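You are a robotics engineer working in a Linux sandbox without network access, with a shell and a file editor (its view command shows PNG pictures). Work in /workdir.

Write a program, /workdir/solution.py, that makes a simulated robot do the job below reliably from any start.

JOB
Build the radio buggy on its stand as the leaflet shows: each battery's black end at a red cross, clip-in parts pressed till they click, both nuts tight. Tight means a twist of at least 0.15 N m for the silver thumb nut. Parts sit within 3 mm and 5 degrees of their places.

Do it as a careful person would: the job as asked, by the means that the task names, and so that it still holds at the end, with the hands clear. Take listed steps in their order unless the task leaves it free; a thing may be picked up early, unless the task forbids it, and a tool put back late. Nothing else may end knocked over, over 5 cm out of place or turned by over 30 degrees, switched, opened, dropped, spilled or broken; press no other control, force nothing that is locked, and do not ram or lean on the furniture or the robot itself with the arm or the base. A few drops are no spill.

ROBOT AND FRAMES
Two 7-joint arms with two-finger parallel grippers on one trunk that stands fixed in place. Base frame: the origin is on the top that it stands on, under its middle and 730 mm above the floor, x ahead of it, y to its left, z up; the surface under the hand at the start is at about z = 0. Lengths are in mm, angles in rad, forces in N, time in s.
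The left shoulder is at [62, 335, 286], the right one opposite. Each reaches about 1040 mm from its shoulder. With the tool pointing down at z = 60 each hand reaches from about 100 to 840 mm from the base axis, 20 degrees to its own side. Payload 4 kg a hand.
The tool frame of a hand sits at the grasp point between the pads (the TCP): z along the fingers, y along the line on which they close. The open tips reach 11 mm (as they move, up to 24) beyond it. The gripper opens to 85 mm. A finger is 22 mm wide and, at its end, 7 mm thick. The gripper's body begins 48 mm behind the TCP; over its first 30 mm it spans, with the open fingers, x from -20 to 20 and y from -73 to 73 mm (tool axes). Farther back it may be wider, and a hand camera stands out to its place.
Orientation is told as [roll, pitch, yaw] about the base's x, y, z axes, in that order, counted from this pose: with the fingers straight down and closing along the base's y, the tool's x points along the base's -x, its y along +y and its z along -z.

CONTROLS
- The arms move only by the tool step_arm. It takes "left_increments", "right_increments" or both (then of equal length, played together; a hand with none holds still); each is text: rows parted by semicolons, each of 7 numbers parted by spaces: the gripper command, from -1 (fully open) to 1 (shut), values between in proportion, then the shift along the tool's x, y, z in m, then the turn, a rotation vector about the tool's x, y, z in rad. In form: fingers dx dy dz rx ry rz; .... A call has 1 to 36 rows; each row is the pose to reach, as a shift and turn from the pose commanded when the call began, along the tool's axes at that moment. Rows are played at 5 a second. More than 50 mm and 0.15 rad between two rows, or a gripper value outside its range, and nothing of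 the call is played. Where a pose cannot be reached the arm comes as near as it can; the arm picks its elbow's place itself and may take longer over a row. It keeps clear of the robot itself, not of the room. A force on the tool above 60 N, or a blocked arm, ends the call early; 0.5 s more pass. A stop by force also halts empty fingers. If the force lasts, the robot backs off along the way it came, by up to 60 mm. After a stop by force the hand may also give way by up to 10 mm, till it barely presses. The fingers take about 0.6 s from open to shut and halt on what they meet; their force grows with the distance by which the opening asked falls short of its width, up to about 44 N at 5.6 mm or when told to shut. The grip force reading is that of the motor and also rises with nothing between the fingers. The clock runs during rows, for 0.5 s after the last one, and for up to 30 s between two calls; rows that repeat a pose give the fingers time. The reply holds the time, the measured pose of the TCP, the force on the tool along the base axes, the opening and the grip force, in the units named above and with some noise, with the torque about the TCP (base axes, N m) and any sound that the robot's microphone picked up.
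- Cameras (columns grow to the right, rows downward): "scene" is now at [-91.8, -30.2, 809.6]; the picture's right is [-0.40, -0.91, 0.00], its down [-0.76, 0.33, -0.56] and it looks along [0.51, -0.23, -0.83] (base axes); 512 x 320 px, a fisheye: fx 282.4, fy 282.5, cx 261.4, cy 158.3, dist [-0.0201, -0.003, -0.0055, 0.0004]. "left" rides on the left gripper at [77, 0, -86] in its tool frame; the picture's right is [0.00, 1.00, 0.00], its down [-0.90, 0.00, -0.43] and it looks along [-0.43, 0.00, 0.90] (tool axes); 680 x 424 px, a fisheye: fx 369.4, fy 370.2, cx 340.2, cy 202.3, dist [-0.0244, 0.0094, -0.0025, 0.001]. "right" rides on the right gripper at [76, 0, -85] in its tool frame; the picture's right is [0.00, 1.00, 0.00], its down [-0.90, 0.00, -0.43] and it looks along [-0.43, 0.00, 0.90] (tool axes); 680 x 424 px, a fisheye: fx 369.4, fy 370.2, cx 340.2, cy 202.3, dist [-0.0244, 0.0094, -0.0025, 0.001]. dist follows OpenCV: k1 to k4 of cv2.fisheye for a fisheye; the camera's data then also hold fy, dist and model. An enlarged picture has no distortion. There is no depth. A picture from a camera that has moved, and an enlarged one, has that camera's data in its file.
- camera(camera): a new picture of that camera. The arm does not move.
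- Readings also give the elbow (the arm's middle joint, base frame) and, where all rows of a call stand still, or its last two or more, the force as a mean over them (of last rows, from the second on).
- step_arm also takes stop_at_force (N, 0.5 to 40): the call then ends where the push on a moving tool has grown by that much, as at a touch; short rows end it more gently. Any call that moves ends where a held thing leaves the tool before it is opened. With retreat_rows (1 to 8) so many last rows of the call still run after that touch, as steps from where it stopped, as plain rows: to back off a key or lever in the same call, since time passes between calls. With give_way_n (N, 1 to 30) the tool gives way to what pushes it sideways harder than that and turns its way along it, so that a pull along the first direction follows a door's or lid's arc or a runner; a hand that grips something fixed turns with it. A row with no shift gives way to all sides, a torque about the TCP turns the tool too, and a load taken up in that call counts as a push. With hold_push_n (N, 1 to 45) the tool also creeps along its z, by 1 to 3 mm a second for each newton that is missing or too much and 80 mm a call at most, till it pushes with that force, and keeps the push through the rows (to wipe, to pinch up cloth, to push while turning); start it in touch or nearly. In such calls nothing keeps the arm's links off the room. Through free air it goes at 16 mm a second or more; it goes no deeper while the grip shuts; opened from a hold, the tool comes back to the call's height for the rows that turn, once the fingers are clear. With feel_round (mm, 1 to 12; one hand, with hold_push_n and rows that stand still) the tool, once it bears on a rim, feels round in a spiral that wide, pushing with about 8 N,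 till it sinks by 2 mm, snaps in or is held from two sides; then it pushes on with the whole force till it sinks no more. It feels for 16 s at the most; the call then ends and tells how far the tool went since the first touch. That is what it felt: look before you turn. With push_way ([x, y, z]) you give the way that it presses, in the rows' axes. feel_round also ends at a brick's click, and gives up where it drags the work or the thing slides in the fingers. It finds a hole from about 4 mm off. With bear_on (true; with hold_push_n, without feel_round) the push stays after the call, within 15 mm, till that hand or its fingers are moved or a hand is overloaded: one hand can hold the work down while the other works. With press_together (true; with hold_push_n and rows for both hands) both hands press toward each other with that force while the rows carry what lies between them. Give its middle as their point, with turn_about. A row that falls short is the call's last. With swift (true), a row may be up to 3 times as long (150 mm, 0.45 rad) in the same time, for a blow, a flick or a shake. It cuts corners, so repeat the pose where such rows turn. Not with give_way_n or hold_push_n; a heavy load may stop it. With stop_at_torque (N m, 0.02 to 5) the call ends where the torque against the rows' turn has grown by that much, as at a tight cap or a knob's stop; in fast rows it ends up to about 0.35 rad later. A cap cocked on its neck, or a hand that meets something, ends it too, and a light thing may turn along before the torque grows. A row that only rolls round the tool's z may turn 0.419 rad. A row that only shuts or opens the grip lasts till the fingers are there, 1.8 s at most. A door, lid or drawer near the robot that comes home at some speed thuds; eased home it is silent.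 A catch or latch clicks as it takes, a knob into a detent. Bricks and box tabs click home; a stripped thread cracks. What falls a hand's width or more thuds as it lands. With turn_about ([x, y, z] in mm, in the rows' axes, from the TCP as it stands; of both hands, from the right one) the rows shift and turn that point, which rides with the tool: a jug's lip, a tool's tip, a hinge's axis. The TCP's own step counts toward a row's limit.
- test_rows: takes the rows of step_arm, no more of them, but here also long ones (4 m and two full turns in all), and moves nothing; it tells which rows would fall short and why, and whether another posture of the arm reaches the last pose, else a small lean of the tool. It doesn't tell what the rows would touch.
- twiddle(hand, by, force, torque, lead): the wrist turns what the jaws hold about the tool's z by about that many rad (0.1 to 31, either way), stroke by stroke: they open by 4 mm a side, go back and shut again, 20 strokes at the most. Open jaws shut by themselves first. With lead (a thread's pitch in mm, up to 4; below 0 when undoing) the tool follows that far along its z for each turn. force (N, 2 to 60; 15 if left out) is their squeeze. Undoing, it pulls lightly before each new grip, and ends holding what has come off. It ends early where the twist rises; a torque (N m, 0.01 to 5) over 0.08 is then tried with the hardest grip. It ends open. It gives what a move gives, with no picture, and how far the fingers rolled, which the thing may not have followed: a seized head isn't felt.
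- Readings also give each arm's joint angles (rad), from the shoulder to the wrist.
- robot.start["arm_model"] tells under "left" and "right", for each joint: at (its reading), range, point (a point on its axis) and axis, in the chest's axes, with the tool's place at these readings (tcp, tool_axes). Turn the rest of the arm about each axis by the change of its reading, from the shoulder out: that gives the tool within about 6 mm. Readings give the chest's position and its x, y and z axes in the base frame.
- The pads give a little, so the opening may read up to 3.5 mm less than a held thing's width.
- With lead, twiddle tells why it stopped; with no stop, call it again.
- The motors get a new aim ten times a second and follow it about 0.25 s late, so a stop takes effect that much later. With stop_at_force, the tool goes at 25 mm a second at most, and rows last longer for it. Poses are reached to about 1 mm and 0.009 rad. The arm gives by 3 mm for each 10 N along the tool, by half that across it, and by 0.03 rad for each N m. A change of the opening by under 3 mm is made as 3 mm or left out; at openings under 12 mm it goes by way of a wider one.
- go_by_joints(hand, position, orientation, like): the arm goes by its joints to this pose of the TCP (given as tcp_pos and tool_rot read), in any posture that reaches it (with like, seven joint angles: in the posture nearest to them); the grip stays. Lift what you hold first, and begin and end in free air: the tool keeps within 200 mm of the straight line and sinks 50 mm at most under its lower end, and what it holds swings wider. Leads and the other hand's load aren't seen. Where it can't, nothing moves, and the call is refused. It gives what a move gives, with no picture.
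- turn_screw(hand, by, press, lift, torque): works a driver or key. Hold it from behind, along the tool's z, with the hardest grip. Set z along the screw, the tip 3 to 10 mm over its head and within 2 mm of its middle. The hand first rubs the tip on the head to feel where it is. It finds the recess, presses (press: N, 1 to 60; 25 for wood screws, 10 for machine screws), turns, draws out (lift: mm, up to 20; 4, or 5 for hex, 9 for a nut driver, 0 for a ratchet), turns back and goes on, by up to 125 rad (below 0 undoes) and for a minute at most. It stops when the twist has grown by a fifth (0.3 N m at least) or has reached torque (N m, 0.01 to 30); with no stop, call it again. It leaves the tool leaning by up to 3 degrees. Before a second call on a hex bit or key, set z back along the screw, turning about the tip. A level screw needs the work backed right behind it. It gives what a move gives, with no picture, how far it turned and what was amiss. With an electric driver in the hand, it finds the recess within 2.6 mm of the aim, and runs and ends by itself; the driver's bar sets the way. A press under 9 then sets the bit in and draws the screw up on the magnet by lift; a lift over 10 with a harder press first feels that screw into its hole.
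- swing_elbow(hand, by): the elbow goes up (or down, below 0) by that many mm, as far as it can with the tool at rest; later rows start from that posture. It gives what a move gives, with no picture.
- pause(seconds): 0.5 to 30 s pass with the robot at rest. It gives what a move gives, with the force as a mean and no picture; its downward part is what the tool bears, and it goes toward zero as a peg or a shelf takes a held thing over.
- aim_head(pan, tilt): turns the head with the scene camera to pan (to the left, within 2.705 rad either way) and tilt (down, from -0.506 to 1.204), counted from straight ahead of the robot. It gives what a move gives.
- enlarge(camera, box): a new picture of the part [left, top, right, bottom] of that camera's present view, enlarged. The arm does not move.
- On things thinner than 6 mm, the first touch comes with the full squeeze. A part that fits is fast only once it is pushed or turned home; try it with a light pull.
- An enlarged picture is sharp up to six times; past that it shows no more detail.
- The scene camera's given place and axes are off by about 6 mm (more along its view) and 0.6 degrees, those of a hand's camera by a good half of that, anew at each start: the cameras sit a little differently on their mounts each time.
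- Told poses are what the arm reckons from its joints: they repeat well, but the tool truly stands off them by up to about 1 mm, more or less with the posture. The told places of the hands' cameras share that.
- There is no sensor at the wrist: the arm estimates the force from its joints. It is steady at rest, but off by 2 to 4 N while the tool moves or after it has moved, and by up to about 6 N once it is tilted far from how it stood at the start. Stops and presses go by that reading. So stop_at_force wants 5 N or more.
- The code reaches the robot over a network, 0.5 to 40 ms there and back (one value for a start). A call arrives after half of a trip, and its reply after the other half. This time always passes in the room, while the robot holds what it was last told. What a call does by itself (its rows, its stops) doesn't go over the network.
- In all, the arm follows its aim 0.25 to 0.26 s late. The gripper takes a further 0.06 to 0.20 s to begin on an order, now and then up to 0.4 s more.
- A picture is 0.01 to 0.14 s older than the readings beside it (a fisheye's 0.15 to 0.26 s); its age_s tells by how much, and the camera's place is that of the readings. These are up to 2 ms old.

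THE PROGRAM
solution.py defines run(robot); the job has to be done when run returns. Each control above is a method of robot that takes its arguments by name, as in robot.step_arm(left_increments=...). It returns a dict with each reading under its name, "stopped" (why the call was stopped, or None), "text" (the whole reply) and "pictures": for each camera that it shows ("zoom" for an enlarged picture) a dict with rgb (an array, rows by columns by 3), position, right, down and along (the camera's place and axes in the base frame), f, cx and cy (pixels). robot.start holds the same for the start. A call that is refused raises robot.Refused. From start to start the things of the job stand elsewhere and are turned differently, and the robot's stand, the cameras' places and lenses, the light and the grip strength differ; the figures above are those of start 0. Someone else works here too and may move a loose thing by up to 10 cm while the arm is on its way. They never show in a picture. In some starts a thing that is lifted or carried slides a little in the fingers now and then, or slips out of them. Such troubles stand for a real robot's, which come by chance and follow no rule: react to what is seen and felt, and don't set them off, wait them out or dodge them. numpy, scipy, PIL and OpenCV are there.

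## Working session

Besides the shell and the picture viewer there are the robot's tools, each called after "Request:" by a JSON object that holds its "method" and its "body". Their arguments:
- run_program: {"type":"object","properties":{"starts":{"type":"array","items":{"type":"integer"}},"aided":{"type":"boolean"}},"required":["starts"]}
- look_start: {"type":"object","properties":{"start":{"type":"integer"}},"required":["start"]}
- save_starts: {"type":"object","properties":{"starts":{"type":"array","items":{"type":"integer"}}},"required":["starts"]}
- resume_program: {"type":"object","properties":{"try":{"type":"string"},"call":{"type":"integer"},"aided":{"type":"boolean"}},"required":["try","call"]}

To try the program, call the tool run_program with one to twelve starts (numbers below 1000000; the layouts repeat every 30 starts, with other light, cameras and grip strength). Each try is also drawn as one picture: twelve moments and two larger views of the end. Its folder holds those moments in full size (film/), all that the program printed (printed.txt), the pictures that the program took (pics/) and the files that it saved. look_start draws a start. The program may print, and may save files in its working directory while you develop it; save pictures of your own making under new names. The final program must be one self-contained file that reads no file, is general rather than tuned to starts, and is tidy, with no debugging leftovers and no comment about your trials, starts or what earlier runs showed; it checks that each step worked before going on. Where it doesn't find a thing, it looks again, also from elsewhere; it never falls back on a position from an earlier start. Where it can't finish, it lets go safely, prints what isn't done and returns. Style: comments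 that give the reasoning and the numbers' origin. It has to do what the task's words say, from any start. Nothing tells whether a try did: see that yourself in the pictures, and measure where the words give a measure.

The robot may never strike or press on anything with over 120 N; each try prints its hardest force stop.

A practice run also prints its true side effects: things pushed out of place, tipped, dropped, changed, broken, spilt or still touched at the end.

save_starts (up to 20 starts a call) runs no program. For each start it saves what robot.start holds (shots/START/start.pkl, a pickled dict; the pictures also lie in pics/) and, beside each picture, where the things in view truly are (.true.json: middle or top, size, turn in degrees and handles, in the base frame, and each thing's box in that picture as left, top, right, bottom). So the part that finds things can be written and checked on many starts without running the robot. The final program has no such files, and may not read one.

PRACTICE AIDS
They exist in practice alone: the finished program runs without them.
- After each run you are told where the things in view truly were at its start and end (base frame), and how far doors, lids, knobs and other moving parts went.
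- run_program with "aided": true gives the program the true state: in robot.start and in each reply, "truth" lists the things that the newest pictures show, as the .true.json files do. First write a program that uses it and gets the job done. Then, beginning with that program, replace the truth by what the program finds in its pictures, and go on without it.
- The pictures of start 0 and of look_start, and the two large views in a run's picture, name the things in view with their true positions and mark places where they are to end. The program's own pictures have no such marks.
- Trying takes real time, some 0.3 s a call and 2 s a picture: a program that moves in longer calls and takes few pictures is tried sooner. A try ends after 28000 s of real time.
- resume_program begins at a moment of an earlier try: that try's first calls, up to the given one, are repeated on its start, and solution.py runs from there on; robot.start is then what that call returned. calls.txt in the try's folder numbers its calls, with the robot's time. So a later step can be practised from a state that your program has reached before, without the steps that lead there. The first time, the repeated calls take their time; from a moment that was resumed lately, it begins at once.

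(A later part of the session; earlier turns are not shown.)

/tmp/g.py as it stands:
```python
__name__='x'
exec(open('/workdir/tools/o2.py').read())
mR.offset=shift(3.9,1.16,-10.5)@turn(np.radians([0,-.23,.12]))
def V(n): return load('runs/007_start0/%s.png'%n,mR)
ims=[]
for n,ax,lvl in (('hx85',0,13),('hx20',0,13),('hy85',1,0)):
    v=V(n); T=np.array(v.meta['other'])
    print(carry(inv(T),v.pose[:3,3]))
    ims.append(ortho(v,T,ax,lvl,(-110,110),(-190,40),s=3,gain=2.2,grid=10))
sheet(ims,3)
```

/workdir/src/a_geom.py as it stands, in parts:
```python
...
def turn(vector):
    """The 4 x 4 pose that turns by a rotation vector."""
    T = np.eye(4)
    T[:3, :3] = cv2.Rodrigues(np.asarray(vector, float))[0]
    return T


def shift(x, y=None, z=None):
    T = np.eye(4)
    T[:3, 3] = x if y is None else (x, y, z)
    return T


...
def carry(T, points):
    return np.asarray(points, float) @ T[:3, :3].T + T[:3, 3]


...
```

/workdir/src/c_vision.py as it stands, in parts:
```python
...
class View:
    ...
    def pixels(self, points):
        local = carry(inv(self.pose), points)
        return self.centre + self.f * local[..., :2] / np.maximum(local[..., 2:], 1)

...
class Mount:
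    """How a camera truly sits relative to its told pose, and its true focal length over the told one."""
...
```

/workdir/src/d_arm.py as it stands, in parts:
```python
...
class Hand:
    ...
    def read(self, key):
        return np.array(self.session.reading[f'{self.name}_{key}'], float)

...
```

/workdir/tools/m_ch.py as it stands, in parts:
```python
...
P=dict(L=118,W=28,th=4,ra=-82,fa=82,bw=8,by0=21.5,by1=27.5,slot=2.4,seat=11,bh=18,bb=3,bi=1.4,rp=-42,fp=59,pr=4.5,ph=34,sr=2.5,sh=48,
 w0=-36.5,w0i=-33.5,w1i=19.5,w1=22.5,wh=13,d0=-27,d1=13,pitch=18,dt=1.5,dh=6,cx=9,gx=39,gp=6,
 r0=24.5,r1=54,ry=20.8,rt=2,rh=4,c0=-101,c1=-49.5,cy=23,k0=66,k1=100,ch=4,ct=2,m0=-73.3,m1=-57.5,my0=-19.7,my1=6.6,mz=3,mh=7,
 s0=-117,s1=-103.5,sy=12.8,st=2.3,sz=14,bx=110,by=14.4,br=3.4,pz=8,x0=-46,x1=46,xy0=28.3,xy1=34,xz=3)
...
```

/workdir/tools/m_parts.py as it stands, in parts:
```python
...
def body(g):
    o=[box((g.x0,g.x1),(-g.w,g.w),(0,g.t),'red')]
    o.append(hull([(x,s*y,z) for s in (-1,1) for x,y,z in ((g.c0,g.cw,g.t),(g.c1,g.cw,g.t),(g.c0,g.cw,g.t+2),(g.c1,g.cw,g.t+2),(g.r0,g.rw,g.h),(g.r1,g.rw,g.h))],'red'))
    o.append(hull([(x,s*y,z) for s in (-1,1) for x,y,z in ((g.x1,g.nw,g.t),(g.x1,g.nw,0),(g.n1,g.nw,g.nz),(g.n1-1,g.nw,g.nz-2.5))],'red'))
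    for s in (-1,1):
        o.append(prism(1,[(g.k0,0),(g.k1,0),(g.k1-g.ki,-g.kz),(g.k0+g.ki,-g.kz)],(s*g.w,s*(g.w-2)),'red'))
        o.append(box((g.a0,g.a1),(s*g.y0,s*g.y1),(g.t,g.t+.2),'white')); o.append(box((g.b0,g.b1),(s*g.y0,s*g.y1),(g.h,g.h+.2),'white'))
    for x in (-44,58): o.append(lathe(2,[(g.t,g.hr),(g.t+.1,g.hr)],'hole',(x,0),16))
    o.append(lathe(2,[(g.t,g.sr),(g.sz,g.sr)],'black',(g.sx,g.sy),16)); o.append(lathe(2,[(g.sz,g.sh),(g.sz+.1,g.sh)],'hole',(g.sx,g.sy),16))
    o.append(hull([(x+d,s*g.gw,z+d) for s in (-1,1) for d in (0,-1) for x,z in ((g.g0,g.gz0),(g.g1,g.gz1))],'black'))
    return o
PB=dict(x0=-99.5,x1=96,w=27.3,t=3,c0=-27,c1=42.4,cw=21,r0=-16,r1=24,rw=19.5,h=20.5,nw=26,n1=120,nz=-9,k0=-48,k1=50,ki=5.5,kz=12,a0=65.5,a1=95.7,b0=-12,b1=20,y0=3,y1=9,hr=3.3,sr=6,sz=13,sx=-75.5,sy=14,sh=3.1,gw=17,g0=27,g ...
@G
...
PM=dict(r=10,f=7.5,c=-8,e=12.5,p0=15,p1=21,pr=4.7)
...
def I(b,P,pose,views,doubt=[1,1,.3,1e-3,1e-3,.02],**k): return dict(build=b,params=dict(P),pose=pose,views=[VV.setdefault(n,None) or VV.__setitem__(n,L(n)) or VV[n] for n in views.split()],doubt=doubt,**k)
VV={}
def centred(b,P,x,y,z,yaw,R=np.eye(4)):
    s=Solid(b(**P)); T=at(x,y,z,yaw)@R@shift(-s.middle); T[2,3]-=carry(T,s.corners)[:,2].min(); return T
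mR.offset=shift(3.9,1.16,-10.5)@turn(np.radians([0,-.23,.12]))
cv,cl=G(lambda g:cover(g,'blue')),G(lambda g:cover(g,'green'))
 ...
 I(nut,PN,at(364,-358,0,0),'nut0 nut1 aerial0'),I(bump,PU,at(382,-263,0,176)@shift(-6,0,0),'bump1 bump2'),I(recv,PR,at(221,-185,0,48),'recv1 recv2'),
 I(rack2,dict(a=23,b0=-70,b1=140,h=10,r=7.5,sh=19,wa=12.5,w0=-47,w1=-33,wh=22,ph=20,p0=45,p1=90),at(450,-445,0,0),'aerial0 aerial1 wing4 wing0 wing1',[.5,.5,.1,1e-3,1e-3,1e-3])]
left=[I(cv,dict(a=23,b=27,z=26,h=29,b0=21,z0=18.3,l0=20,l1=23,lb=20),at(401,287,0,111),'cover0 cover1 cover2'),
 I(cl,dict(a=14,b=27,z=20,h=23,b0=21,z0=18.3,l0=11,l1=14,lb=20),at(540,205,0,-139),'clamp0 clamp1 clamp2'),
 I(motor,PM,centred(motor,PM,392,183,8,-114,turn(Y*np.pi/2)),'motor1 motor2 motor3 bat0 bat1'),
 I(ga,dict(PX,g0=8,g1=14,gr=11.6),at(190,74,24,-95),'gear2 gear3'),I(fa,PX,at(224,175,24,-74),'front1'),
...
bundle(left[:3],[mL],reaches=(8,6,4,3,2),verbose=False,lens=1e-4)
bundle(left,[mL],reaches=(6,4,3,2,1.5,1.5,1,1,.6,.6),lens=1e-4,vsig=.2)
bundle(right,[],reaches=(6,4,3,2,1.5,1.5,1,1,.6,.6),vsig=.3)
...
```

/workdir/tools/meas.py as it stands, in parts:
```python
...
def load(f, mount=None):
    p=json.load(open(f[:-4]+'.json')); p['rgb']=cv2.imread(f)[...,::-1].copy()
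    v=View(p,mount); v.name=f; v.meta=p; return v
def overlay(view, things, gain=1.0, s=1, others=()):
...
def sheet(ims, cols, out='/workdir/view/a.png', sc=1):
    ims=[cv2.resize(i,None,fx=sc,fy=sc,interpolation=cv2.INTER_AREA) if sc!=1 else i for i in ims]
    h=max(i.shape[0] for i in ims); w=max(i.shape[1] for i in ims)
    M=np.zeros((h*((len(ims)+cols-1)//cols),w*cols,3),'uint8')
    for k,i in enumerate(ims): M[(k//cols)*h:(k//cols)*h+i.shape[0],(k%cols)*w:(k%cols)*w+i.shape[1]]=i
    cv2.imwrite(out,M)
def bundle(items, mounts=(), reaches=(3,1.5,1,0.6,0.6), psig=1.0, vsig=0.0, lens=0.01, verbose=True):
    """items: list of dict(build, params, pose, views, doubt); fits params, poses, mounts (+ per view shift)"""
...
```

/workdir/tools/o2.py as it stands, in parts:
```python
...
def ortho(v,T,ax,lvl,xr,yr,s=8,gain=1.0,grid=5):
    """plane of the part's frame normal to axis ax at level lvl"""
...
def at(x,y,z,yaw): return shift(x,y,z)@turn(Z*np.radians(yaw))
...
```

View /workdir/view/a.png

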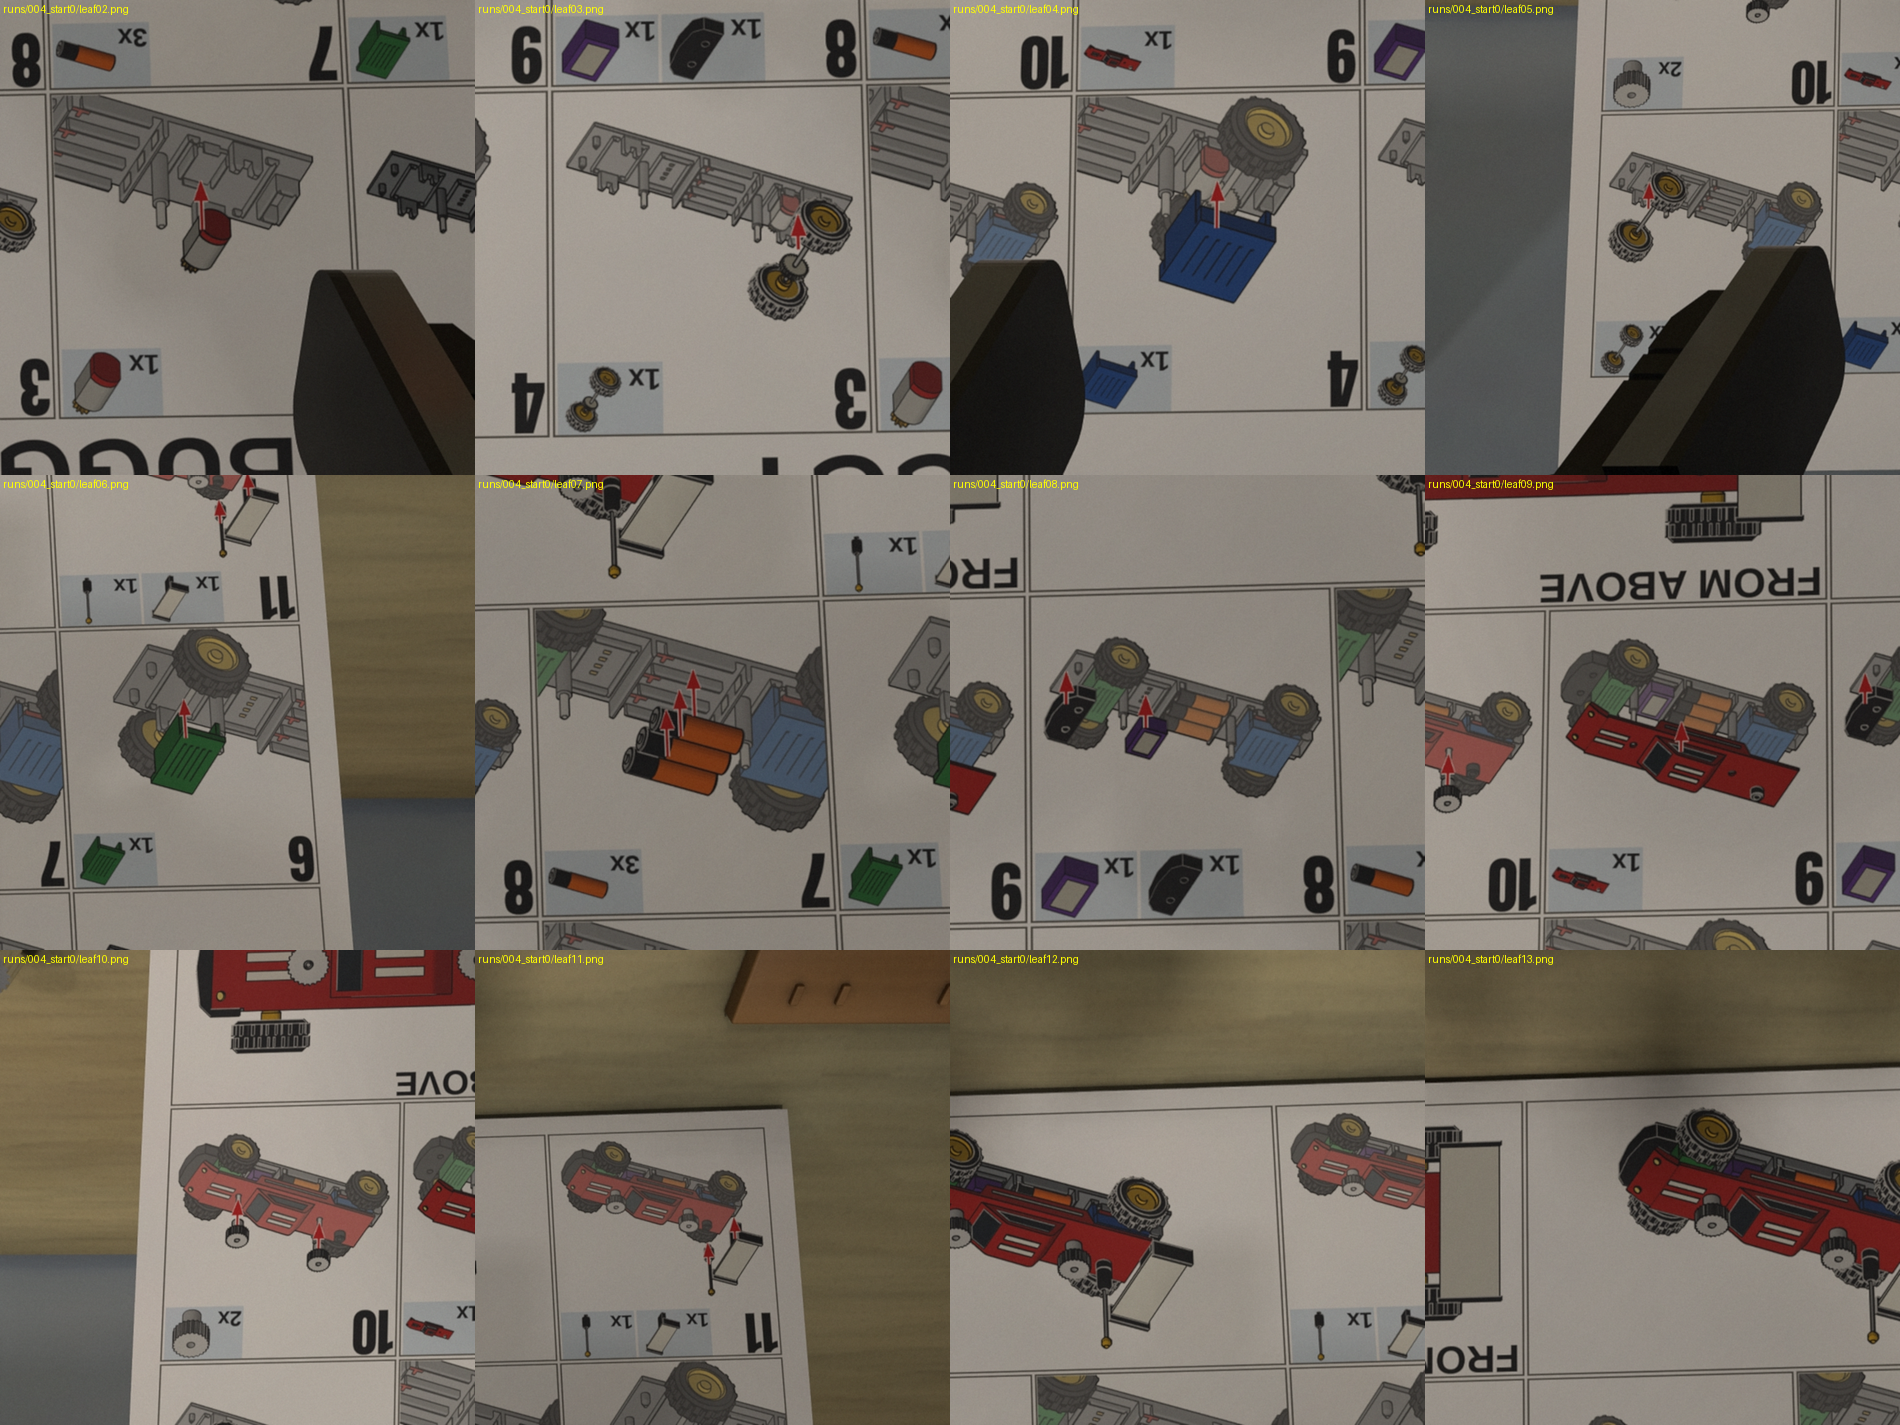

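```bash
cd /workdir && python3 - <<'E'
import json,glob,collections
for s in (0,3):
    D={}
    for f in sorted(glob.glob('shots/%d/pics/*.true.json'%s)):
        J=json.load(open(f))
        L=J if isinstance(J,list) else J.get('things',J)
        for t in L: D[json.dumps({k:v for k,v in t.items() if k!='box'})]=1
    for k in D: print(s,k[:260])
E
ls shots/0 shots/0/pics; cat runs/007_start0/printed.txt | head -5 | cut -c1-200
```

```text
0 {"name": "geared rear axle", "centre": [190.0, 74.0, 24.0], "size": [48.0, 108.0, 48.0], "yaw": -95.0, "tilt": 23, "foot_top_z": [-8.0, 55.0]}
0 {"name": "plain front axle", "centre": [224.0, 175.0, 24.0], "size": [48.0, 108.0, 48.0], "yaw": -74.0, "tilt": 8, "foot_top_z": [-3.0, 51.0]}
0 {"name": "buggy body", "centre": [208.0, -493.0, 16.0], "size": [220.0, 56.0, 33.0], "yaw": 37.0, "tilt": 0, "foot_top_z": [0.0, 33.0]}
0 {"name": "toy motor", "centre": [392.0, 183.0, 8.0], "size": [15.0, 34.0, 20.0], "yaw": -114.0, "tilt": 90, "foot_top_z": [0.0, 15.0]}
0 {"name": "gearbox cover", "centre": [401.0, 287.0, 14.0], "size": [46.0, 54.0, 29.0], "yaw": 111.0, "tilt": 0, "foot_top_z": [0.0, 29.0]}
0 {"name": "axle clamp", "centre": [540.0, 205.0, 11.0], "size": [28.0, 54.0, 23.0], "yaw": -139.0, "tilt": 0, "foot_top_z": [0.0, 23.0]}
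0 {"name": "orange battery", "centre": [449.0, 225.0, 7.0], "size": [50.0, 14.0, 14.0], "yaw": -21.0, "tilt": 0, "foot_top_z": [0.0, 14.0]}
0 {"name": "orange battery", "centre": [454.0, 120.0, 17.0], "size": [50.0, 14.0, 14.0], "yaw": -178.0, "tilt": 0, "foot_top_z": [10.0, 24.0]}
0 {"name": "orange battery", "centre": [368.0, 13.0, 7.0], "size": [50.0, 14.0, 14.0], "yaw": -48.0, "tilt": 40, "foot_top_z": [-3.0, 17.0]}
0 {"name": "radio receiver", "centre": [221.0, -185.0, 9.0], "size": [24.0, 36.0, 17.0], "yaw": 48.0, "tilt": 0, "foot_top_z": [0.0, 17.0]}
0 {"name": "buggy bumper", "centre": [382.0, -263.0, 7.0], "size": [28.0, 62.0, 14.0], "yaw": 176.0, "tilt": 0, "foot_top_z": [0.0, 14.0]}
0 {"name": "silver thumb nut", "centre": [364.0, -358.0, 14.0], "size": [26.0, 26.0, 28.0], "yaw": 43.0, "tilt": 0, "foot_top_z": [0.0, 28.0]}
0 {"name": "silver thumb nut", "centre": [545.0, -434.0, 14.0], "size": [26.0, 26.0, 28.0], "yaw": -92.0, "tilt": 0, "foot_top_z": [0.0, 28.0]}
0 {"name": "buggy aerial", "centre": [450.0, -445.0, 58.0], "size": [12.0, 12.0, 91.0], "yaw": -90.0, "tilt": 0, "foot_top_z": [12.0, 103.0]}
0 {"name": "buggy wing", "centre": [509.0, -514.0, 12.0], "size": [34.0, 89.0, 66.0], "yaw": 87.0, "tilt": 75, "foot_top_z": [-13.0, 37.0]}
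0 {"name": "buggy leaflet", "centre": [604.0, -147.0, 133.0], "size": [420.0, 193.0, 265.0], "yaw": -88.0, "tilt": 0, "foot_top_z": [0.0, 265.0]}
3 {"name": "geared rear axle", "centre": [175.0, 179.0, 24.0], "size": [48.0, 108.0, 48.0], "yaw": -58.0, "tilt": 23, "foot_top_z": [-8.0, 55.0]}
3 {"name": "plain front axle", "centre": [287.0, 374.0, 24.0], "size": [48.0, 108.0, 48.0], "yaw": -89.0, "tilt": 8, "foot_top_z": [-3.0, 51.0]}
3 {"name": "buggy body", "centre": [251.0, -243.0, 16.0], "size": [220.0, 56.0, 33.0], "yaw": 26.0, "tilt": 0, "foot_top_z": [0.0, 33.0]}
3 {"name": "toy motor", "centre": [287.0, 290.0, 8.0], "size": [15.0, 34.0, 20.0], "yaw": -71.0, "tilt": 90, "foot_top_z": [0.0, 15.0]}
3 {"name": "gearbox cover", "centre": [130.0, 425.0, 14.0], "size": [46.0, 54.0, 29.0], "yaw": 117.0, "tilt": 0, "foot_top_z": [0.0, 29.0]}
3 {"name": "axle clamp", "centre": [345.0, 448.0, 11.0], "size": [28.0, 54.0, 23.0], "yaw": -95.0, "tilt": 0, "foot_top_z": [0.0, 23.0]}
3 {"name": "orange battery", "centre": [526.0, 398.0, 7.0], "size": [50.0, 14.0, 14.0], "yaw": 42.0, "tilt": 0, "foot_top_z": [0.0, 14.0]}
3 {"name": "orange battery", "centre": [619.0, 310.0, 7.0], "size": [50.0, 14.0, 14.0], "yaw": 34.0, "tilt": 0, "foot_top_z": [0.0, 14.0]}
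3 {"name": "orange battery", "centre": [415.0, 272.0, 17.0], "size": [50.0, 14.0, 14.0], "yaw": 175.0, "tilt": 0, "foot_top_z": [10.0, 24.0]}
3 {"name": "radio receiver", "centre": [513.0, -261.0, 9.0], "size": [24.0, 36.0, 17.0], "yaw": 8.0, "tilt": 0, "foot_top_z": [0.0, 17.0]}
3 {"name": "buggy bumper", "centre": [136.0, -26.0, 7.0], "size": [28.0, 62.0, 14.0], "yaw": -149.0, "tilt": 0, "foot_top_z": [0.0, 14.0]}
3 {"name": "silver thumb nut", "centre": [385.0, -81.0, 14.0], "size": [26.0, 26.0, 28.0], "yaw": 60.0, "tilt": 0, "foot_top_z": [0.0, 28.0]}
3 {"name": "silver thumb nut", "centre": [488.0, -121.0, 14.0], "size": [26.0, 26.0, 28.0], "yaw": -131.0, "tilt": 0, "foot_top_z": [0.0, 28.0]}
3 {"name": "buggy aerial", "centre": [450.0, -245.0, 58.0], "size": [12.0, 12.0, 91.0], "yaw": -90.0, "tilt": 0, "foot_top_z": [12.0, 103.0]}
3 {"name": "buggy wing", "centre": [443.0, -353.0, 16.0], "size": [34.0, 89.0, 66.0], "yaw": -112.0, "tilt": 67, "foot_top_z": [-13.0, 44.0]}
3 {"name": "buggy leaflet", "centre": [624.0, 58.0, 133.0], "size": [420.0, 193.0, 265.0], "yaw": -90.0, "tilt": 0, "foot_top_z": [0.0, 265.0]}
shots/0:
pics
start.pkl

shots/0/pics:
000_left.json
000_left.png
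000_left.true.json
000_right.json
000_right.png
000_right.true.json
000_scene.json
000_scene.png
000_scene.true.json
right dt 3.5 dq [ 0.22 -0.43  1.09  0.34 -0.52 -0.22 -0.59] err [-0.01 -0.   -0.01  0.   -0.   -0.    0.  ] [1.27 0.  ] 
    [1.08 0.01] [0.81 0.  ]
left dt 5.2 dq [ 0.34 -0.18  0.3   0.45 -0.12 -0.29 -1.55] err [-0.05  0.   -0.07  0.    0.01 -0.   -0.02] [1.31 0.  ] 
    [0.57 0.  ] [1.17 0.01]
left dt 1.9 dq [ 0.34  0.28  0.07  0.   -0.12 -0.41 -0.28] err [-0.03  0.01 -0.04 -0.01  0.03  0.   -0.03] [1.81 0.01] 
```

```bash
cd /workdir && cat > /tmp/m.py <<'E'
__name__='x'
exec(open('/workdir/tools/m_ch.py').read())
P.update(L=118,W=28,th=4,by0=21,by1=27,seat=11,bb=2.5,bi=1.5,rp=-44,fp=58,pr=4,ph=32,sr=2.4,w0=-36.8,w0i=-33.8,w1i=19.1,w1=22.2,wh=12,d0=-28,d1=12,pitch=17.75,dh=7.4,cx=8,gx=38,r0=23.5,r1=52.5,ry=20.5,rt=2,rh=4.3,c0=-101.5,c1=-50.4,cy=22.3,k0=65,k1=99,ch=3.6,m0=-74,m1=-58,my0=-19.3,my1=6.3,mh=6,s1=-104,sy=12.5,sz=12,by=14,br=3,pz=8.5,x0=-45,x1=45,xz=5)
m=Mount(); m.offset=shift(3.9,1.16,-10.5)@turn(np.radians([0,-.23,.12])); l=Mount(); l.offset=shift(2.5,0,0)
V=[load(f,m) for f in sorted(glob.glob('runs/005_start0/ch??.png'))]+[load(f,l) for f in sorted(glob.glob('runs/007_start0/cl??.png'))]
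it=dict(build=build,params=P,pose=shift(308.8,-149.8,32)@turn(-Z*np.pi/2),views=V[18:],doubt=[.1,.1,.1,1e-3,1e-3,.001])
bundle([dict(it)],[l],reaches=(8,6,4,2,1.8),lens=0.0002)
it['views']=V; it['doubt']=[1,1,1,3e-3,3e-3,.01]
bundle([it],[m,l],reaches=(2,1.5,1,1,0.6,0.6,0.6,0.5,0.5),vsig=0.3,lens=0.0002)
sheet([overlay(V[k],[it['thing']]) for k in (18,19,22,23,25,26)],3,sc=0.9)
E
python3 /tmp/m.py | cut -c1-900
```

```text
mount [ 1.44 -0.8   1.  ] [ 0.22 -0.01  0.02] 1.0
support [0.78 0.78 0.81 0.78 0.7  0.77 0.75 0.78 0.77]
pose [ 310.3  -149.26   32.24] [ -0.06   0.01 -89.99]
L=118.00, W=28.00, th=4.00, ra=-82.00, fa=82.00, bw=8.00, by0=21.00, by1=27.00, slot=2.40, seat=11.00, bh=18.00, bb=2.50, bi=1.50, rp=-44.00, fp=58.00, pr=4.00, ph=32.00, sr=2.40, sh=48.00, w0=-36.80, w0i=-33.80, w1i=19.10, w1=22.20, wh=12.00, d0=-28.00, d1=12.00, pitch=17.75, dt=1.50, dh=7.40, cx=8.00, gx=38.00, gp=6.00, r0=23.50, r1=52.50, ry=20.50, rt=2.00, rh=4.30, c0=-101.50, c1=-50.40, cy=22.30, k0=65.00, k1=99.00, ch=3.60, ct=2.00, m0=-74.00, m1=-58.00, my0=-19.30, my1=6.30, mz=3.00, mh=6.00, s0=-117.00, s1=-104.00, sy=12.50, st=2.30, sz=12.00, bx=110.00, by=14.00, br=3.00, pz=8.50, x0=-45.00, x1=45.00, xy0=28.30, xy1=34.00, xz=5.00
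mount [ 4.    1.25 -9.51] [ 0.02 -0.21  0.11] 1.0
mount [ 1.57 -0.74  1.22] [ 0.14 -0.01 -0.02] 1.0
support [0.86 0.9  0.86 0.84 0.85 0.85 0.88 0.81 0.86 0.76 0.81 0.84 0.8  0.88 0.81 0.85 0.85 0.87 0.87 0.85 0.82 0.84 0.85 0.87 0.84]
view shifts [[ 0.43  0.41  0.71 -0.05 -0.31 -0.19  0.26  0.13  0.59  0.15  0.23  0.23  0.    0.24  0.57  0.    0.97  0.93 -0.73 -0.61 -0.49 -0.48 -0.06 -0.48 -0.72 -0.96 -0.83]
 [-0.34 -0.13 -0.04  0.07 -0.12  0.11 -0.2  -0.09  1.2  -0.11  0.22  0.16  0.    0.26  0.36  0.    0.37  0.39 -0.61 -0.46 -0.63 -0.22 -0.3  -0.05 -0.07  0.02  0.19]
 [-0.26  0.11 -0.08  0.06  0.51  0.65 -0.21  0.26  0.86 -0.87 -0.36 -0.15  0.   -0.16 -0.02  0.   -0.29 -0.39 -0.19 -0.03 -0.06 -0.09  0.01  0.07  0.15  0.1   0.32]]
pose [ 309.55 -149.62   32.42] [ -0.08  -0.09 -89.93]
L=117.74, W=27.86, th=3.69, ra=-81.89, fa=81.84, bw=7.96, by0=20.97, by1=26.97, slot=2.38, seat=10.90, bh=18.08, bb=2.54, bi=1.52, rp=-43.90, fp=59.77, pr=4.14, ph=31.94, sr=2.43, sh=47.72, w0=-36.82, w0i=-33.73, w1i=17.73, w1=22.36, wh=11.95, d0=-28.04, d1=12.01, pitch=17.74, dt=1.48, dh=7.39, cx=7.97, gx=37.92, gp=5.98, r0=23.52, r1=52.37, ry=20.39, rt=2.14, rh=4.69, c0=-101.41, c1=-50.38, cy=22.49, k0=65.33, k1=98.30, ch=3.74, ct=2.13, m0=-74.05, m1=-58.13, my0=-19.25, my1=6.34, mz=2.98, mh=6.07, s0=-116.95, s1=-103.80, sy=12.50, st=2.36, sz=11.99, bx=109.76, by=13.96, br=2.94, pz=10.79, x0=-44.88, x1=44.80, xy0=28.35, xy1=34.39, xz=4.95
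```

```bash
cd /workdir && cat >> /tmp/m.py <<'E'
it['p0']=dict(it['params']); it['p0'].update(fp=60,pz=11)
bundle([it],[m,l],reaches=(1,1,0.6,0.6,0.6,0.5,0.5),vsig=0.3,lens=0.0002)
ims=[]
T=it['pose']
for k,p in ((3,(10,0,5)),(7,(10,0,5)),(22,(60,0,5)),(10,(100,0,5)),(19,(-70,0,5)),(13,(-20,0,5)),(16,(-20,0,5)),(8,(90,0,5))):
    u=V[k].pixels(carry(T,p)); u=np.clip(u,120,560).astype(int)*2
    ims.append(overlay(V[k],[it['thing']],s=2)[u[1]-235:u[1]+235,u[0]-235:u[0]+235])
sheet(ims,4)
E
python3 /tmp/m.py | tail -2| cut -c1-900
```

```text
pose [ 309.57 -149.61   32.45] [ -0.06  -0.09 -89.93]
L=117.71, W=27.85, th=3.69, ra=-81.86, fa=81.82, bw=7.95, by0=20.97, by1=26.96, slot=2.38, seat=10.92, bh=18.08, bb=2.54, bi=1.52, rp=-43.89, fp=59.90, pr=4.15, ph=31.92, sr=2.43, sh=47.73, w0=-36.80, w0i=-33.70, w1i=17.74, w1=22.36, wh=11.98, d0=-28.01, d1=12.02, pitch=17.73, dt=1.48, dh=7.39, cx=7.98, gx=37.90, gp=5.98, r0=23.47, r1=52.35, ry=20.38, rt=2.11, rh=4.60, c0=-101.38, c1=-50.35, cy=22.49, k0=65.31, k1=98.27, ch=3.74, ct=2.13, m0=-74.03, m1=-58.09, my0=-19.26, my1=6.34, mz=2.98, mh=6.14, s0=-116.91, s1=-103.77, sy=12.50, st=2.35, sz=11.99, bx=109.74, by=13.94, br=2.93, pz=10.91, x0=-44.86, x1=44.79, xy0=28.34, xy1=34.39, xz=4.95
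```

View /workdir/view/a.png

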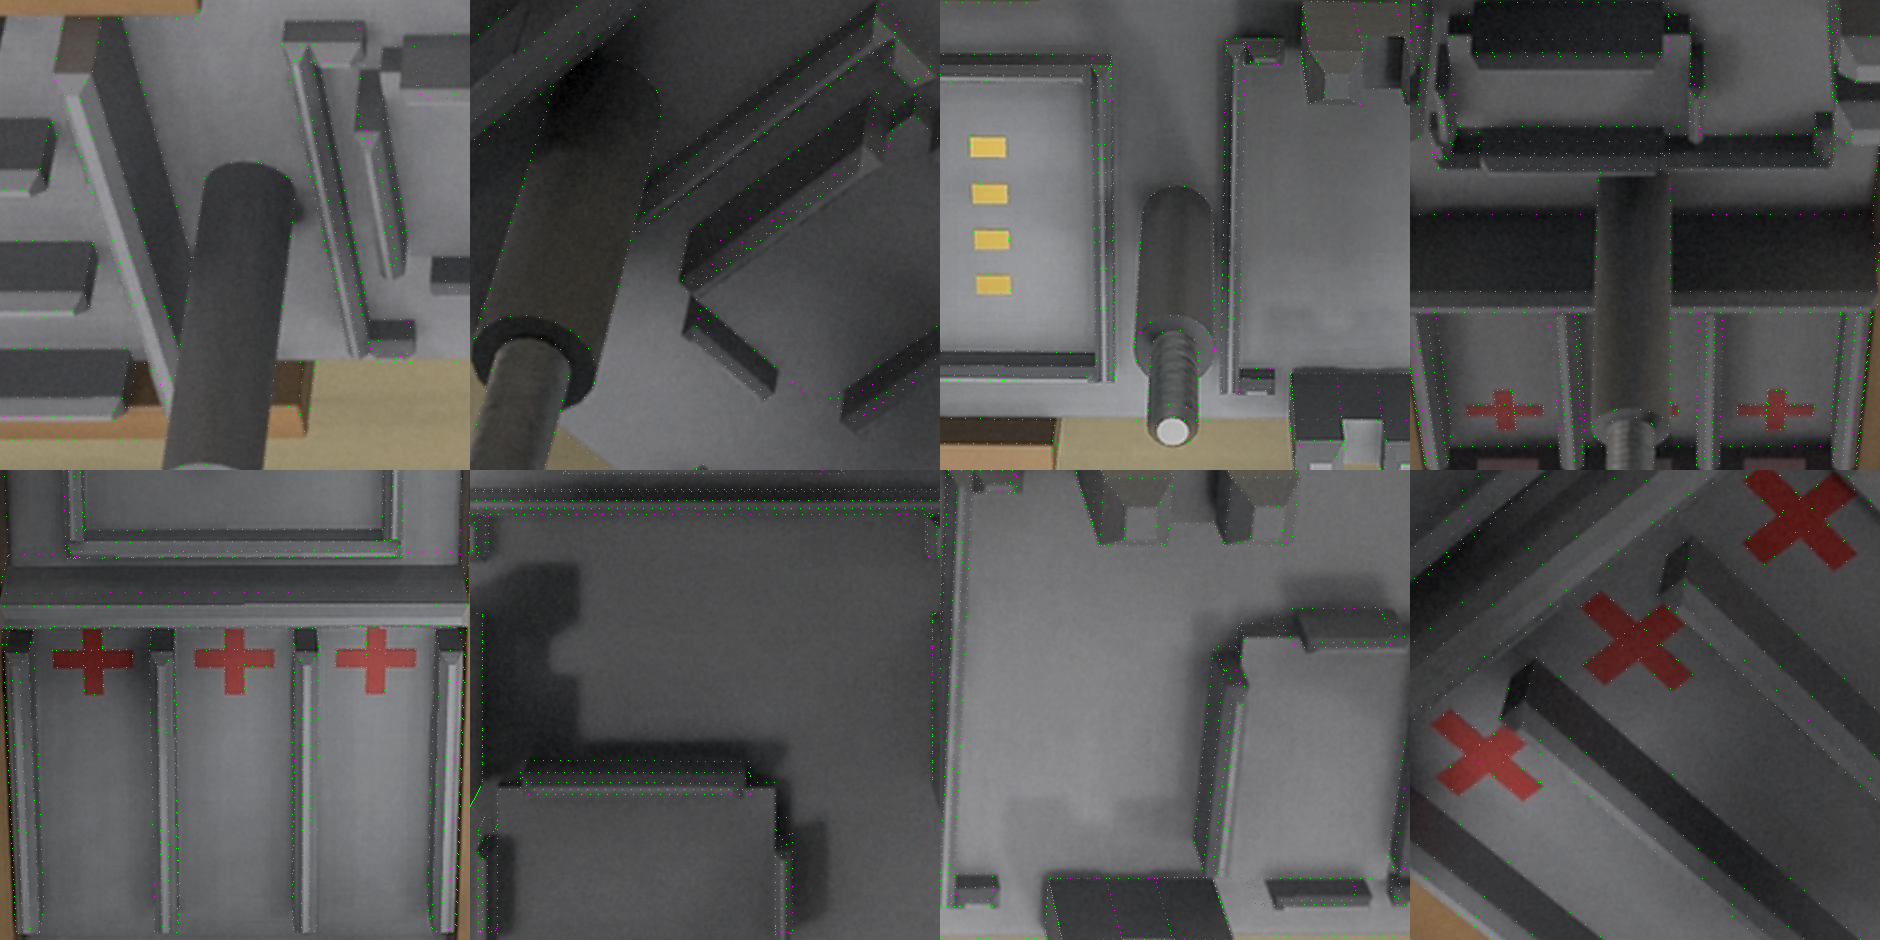

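```bash
cd /workdir && sed -i 's/^mR.offset=shift(3.9,1.16,-10.5)@turn(np.radians(\[0,-.23,.12\]))/mR.offset=shift(4,1.25,-9.5)@turn(np.radians([0.02,-.21,.11])); mL.offset=shift(1.57,-.74,1.22)@turn(np.radians([.14,0,0]))/; s/^bundle(left\[:3\],\[mL\].*//; s/^bundle(left,\[mL\],reaches=(6,4,3,2,1.5,1.5,1,1,.6,.6),lens=1e-4,vsig=.2)/bundle(left,[],reaches=(6,4,3,2,1.5,1.5,1,1,.6,.6),vsig=.3)/; s/for x in (-44,58)/for x in (-44,60)/; s/p0=45,p1=90/p0=55,p1=110/; s/w0=-47,w1=-33/w0=-59.5,w1=-46.5/; s/x0=-99.5,x1=96,/x0=-100,x1=98,/; s/a0=65.5,a1=95.7/a0=68,a1=98/' tools/m_parts.py && python3 tools/m_parts.py | cut -c1-420 | grep -v '^ \[\|^view\|^support'
```

```text
pose [400.84 288.69   0.74] [ -0.01  -0.09 110.87]
a=22.79, b=26.89, z=25.16, h=27.92, b0=21.11, z0=17.52, l0=19.98, l1=22.80, lb=20.15
pose [540.   205.73   0.73] [  -0.14   -0.06 -139.27]
a=13.92, b=26.79, z=19.02, h=21.62, b0=21.02, z0=17.38, l0=11.04, l1=14.01, lb=20.09
pose [389.99 185.14   7.35] [ 85.66  89.9  -28.99]
r=10.83, f=7.10, c=-6.91, e=11.57, p0=14.71, p1=21.92, pr=5.10
pose [189.66  74.64  23.91] [  0.21   0.   -95.15]
r=2.03, h0=27.58, hr=5.58, t0=36.70, t1=53.22, r0=20.15, b=2.74, R=23.93, rim=15.03, g0=8.80, g1=14.73, gr=12.14
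pose [225.7  176.4   23.68] [ -0.04   0.   -73.83]
r=2.04, h0=28.03, hr=5.87, t0=37.75, t1=50.90, r0=20.05, b=1.80, R=23.07, rim=15.01
pose [452.46 120.37  17.09] [   0.     -0.17 -177.76]
r=6.72, c=8.39, e=22.17, n=24.36
pose [449.31 226.31   7.41] [  0.     0.12 -21.06]
r=6.57, c=8.15, e=21.82, n=24.19
pose [439.7  101.06  -0.1 ] [ 0.06 -0.17 -0.02]
a=30.40, b=75.26, h=9.59, px=20.14, pp=50.42, py=7.74, ph=12.20
pose [ 199.59 -497.52   13.44] [-0.07 -0.03 36.64]
x0=-100.78, x1=98.92, w=28.13, t=1.59, c0=-26.47, c1=43.85, cw=20.32, r0=-14.17, r1=22.28, rw=20.03, h=19.82, nw=25.58, n1=119.01, nz=-11.03, k0=-49.04, k1=51.48, ki=5.67, kz=12.38, a0=67.67, a1=98.81, b0=-11.37, b1=19.38, y0=2.63, y1=9.36, hr=2.71, sr=5.57, sz=10.75, sx=-75.86, sy=13.03, sh=2.30, gw=16.41, g0=27.48, gz0=16.38, g1=41.63, gz1=5.49
pose [ 509.92 -482.51    3.59] [  0.3  -74.94  86.23]
a=4.52, b=9.98, z0=55.65, z1=59.55, c=15.38, s=41.74, s1=43.82, e=16.40, e0=50.09, e1=65.29, o=0.56
pose [ 449.05 -444.4    12.15] [0.14 0.09 0.  ]
z0=6.77, r=5.83, z1=23.20, z2=29.24, r2=2.61, rr=1.43, z3=85.24, b=4.02
pose [ 362.86 -358.16    0.54] [-0.05 -0.27  2.56]
r=6.48, z=15.70, R=12.86, h=27.52, hr=2.65
pose [ 386.61 -263.03    0.59] [ -0.06   0.06 176.1 ]
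x0=-8.99, x1=9.23, w=30.65, h=13.63, x2=15.90, w2=23.39, x3=18.71, r=3.26, y=13.94
pose [ 219.58 -184.8     0.7 ] [ 0.1   0.1  47.62]
a=11.95, b=17.95, h=16.61, c=8.04, d=14.04
pose [ 449.4  -444.86   -0.1 ] [-0.03 -0.42  0.1 ]
a=22.58, b0=-67.79, b1=138.68, h=9.32, r=7.79, sh=20.13, wa=13.80, w0=-58.89, w1=-46.11, wh=20.77, ph=17.74, p0=55.06, p1=110.40
```

View /workdir/view/a.png

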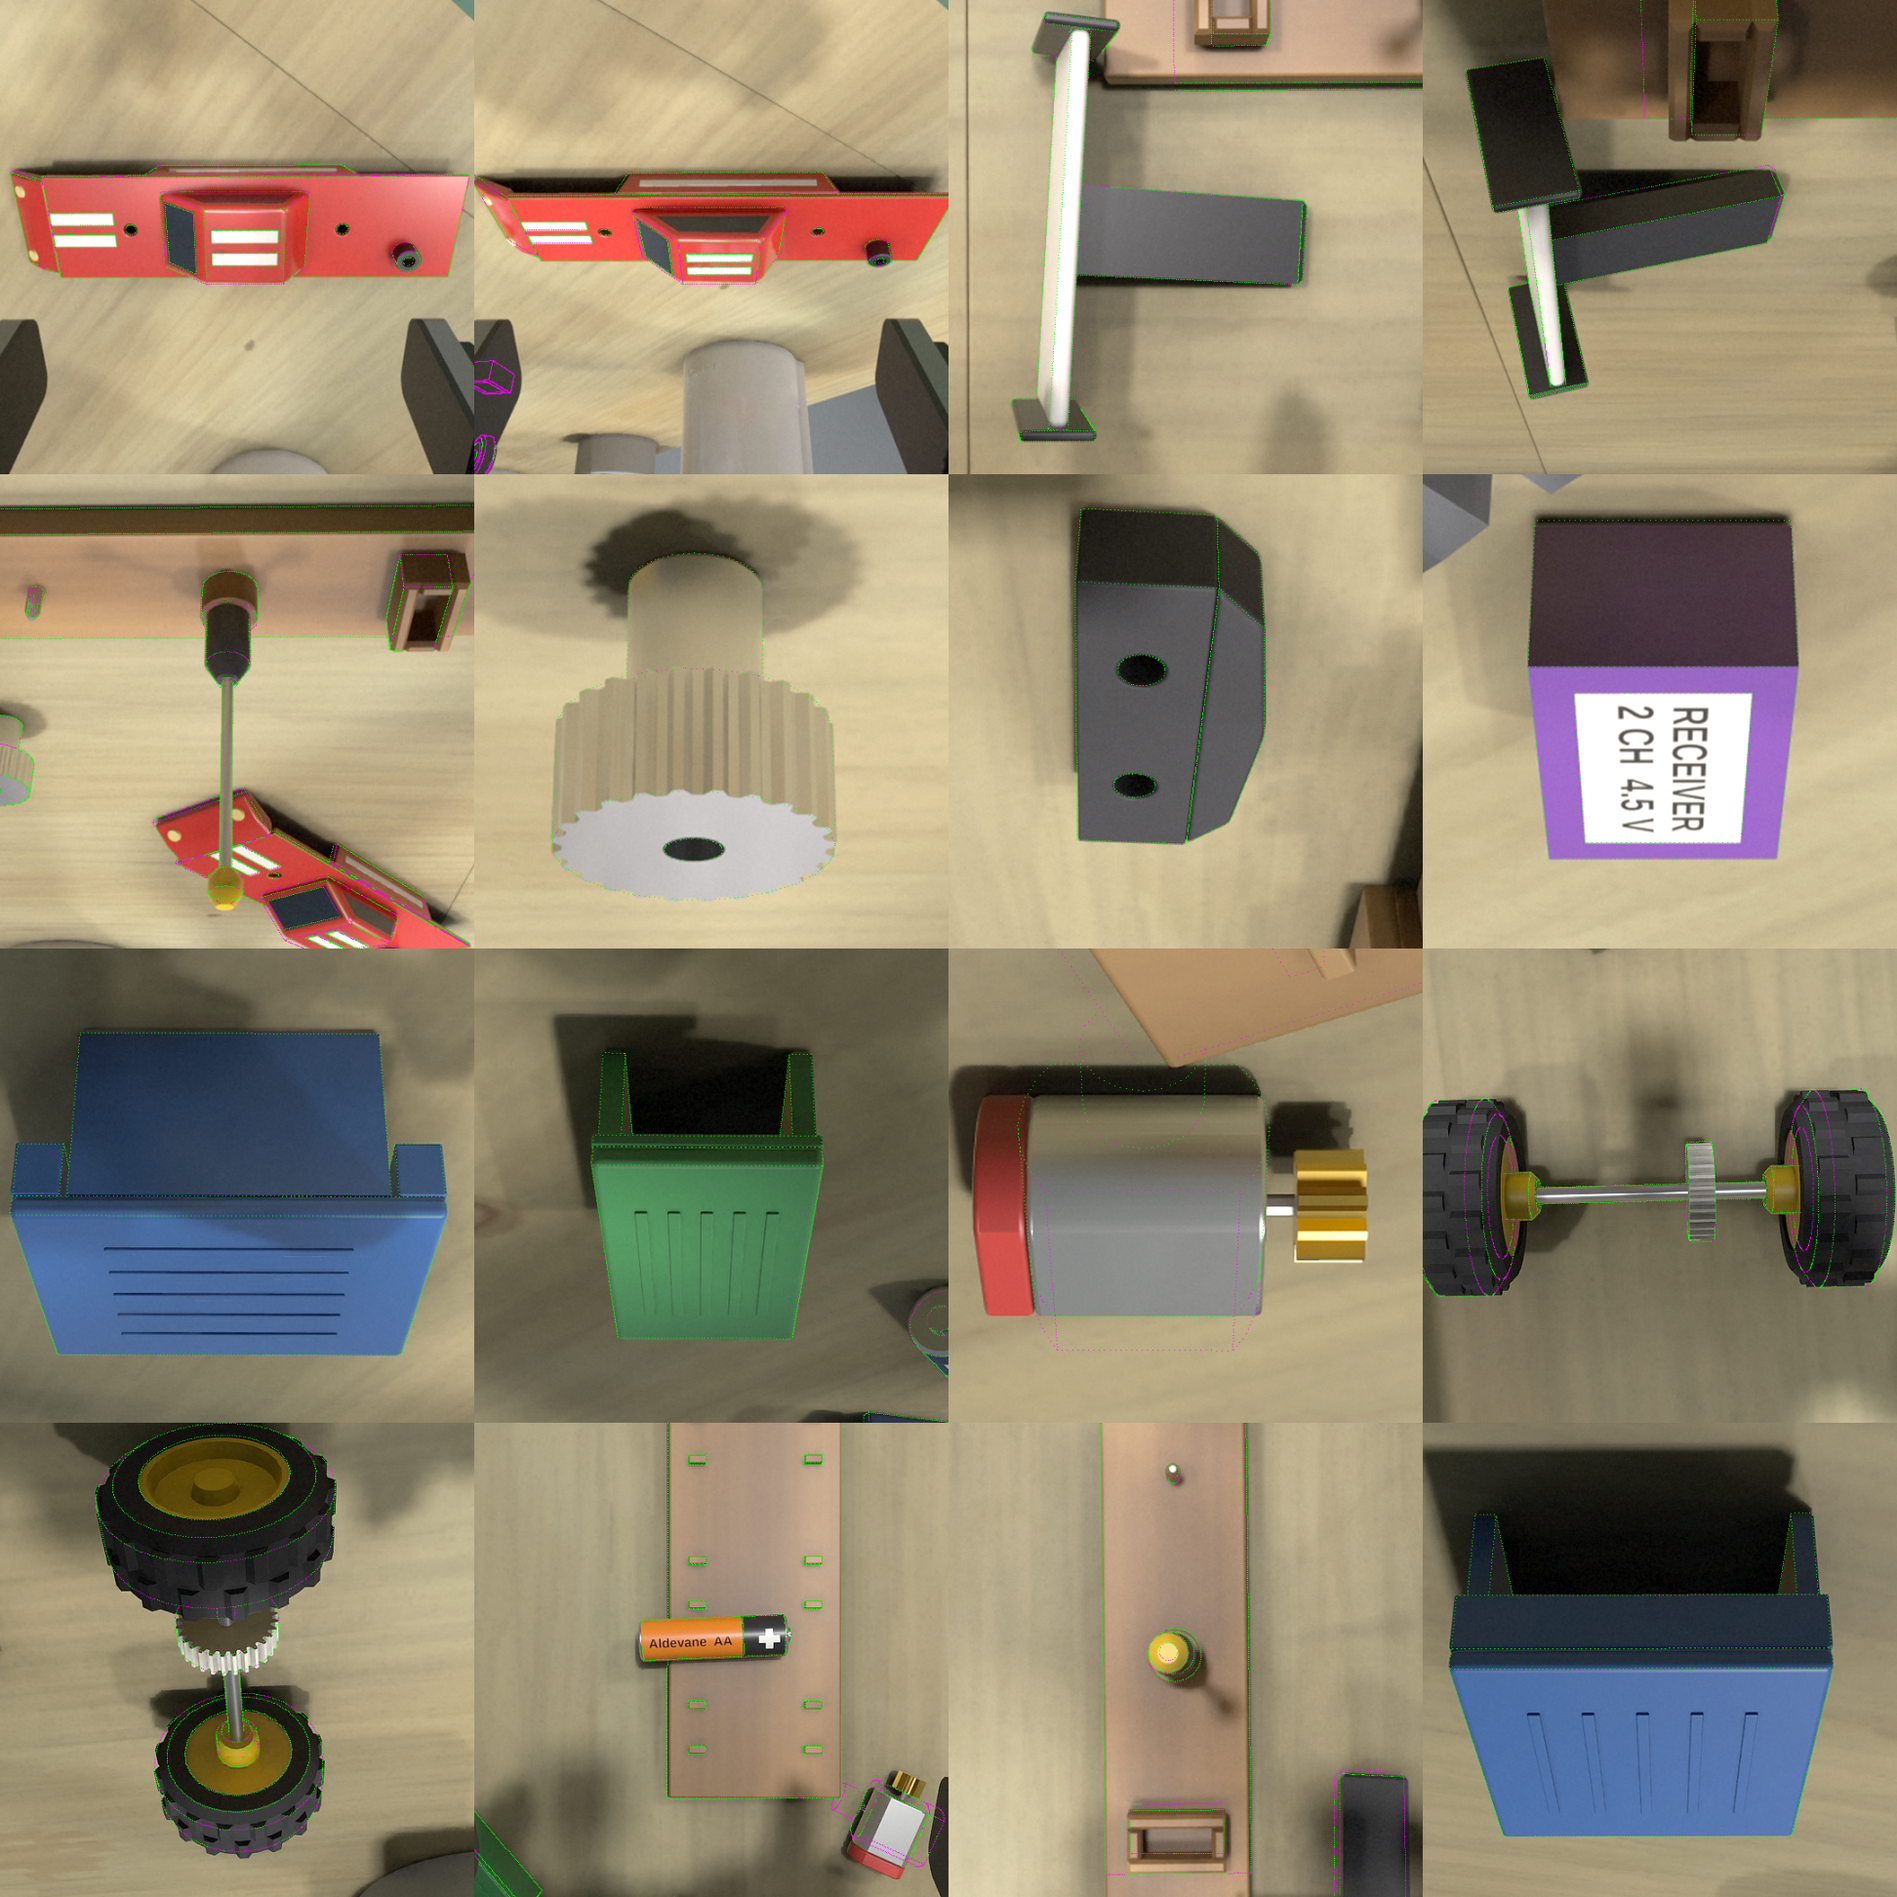

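```bash
cd /workdir && sed -i 's/centred(motor,PM,392,183,8,-114,/centred(motor,PM,392,183,8,-114+90,/; s/^PX=.*/PX=dict(r=2,h0=27.6,hr=5.6,t0=38,t1=54,r0=20.5,b=2,R=23.8,rim=15)/' tools/m_parts.py && cat > /tmp/p.py <<'E'
s=open('/workdir/tools/m_parts.py').read()
exec(s[:s.index('bundle(left,')])
for d in (90,-90):
    it=I(motor,PM,centred(motor,PM,392,183.5,8,-114+d,turn(Y*np.pi/2)),'motor1 motor2 motor3 bat0 bat1')
    bundle([it],[],reaches=(4,3,2,1.5,1.5,1,1,.6,.6),vsig=.3,psig=0.3)
    if d==90: a=it
    else: b=it
G=at(189.7,74.6,24,-95.15)
ims=[ortho(L('gear3'),G,2,0,(-30,30),(-60,60),s=8,gain=1.8),ortho(L('gear3'),G,2,22,(-30,30),(-60,60),s=8,gain=1.8),ortho(L('front1'),at(225,175.8,24,-73.9),2,0,(-30,30),(-60,60),s=8,gain=1.8)]
B=at(449.3,226.3,7.2,-21)
ims.append(np.vstack([ortho(L('cover0'),B,2,0,(-30,30),(-15,15),s=8,gain=1.5),ortho(L('bat0'),at(453,120.4,17.1,-177.8),2,0,(-30,30),(-15,15),s=8,gain=1.5),cv2.resize(overlay(VV['motor2'],[a['thing']]),(480,480))]))
sheet(ims,4)
E
python3 /tmp/p.py | cut -c1-300 | grep -v '^ \[\|^view'
```

```text
support [0.68 0.73 0.68 0.53 0.64]
pose [391.16 182.15   8.12] [-13.42  89.88 -37.56]
r=10.02, f=7.79, c=-7.15, e=13.05, p0=14.81, p1=21.71, pr=3.69
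support [0.98 0.95 0.95 0.89 0.91]
pose [393.64 187.41   8.13] [-170.37   89.84  -14.38]
r=10.00, f=7.76, c=-7.98, e=12.16, p0=15.20, p1=21.03, pr=4.96
```

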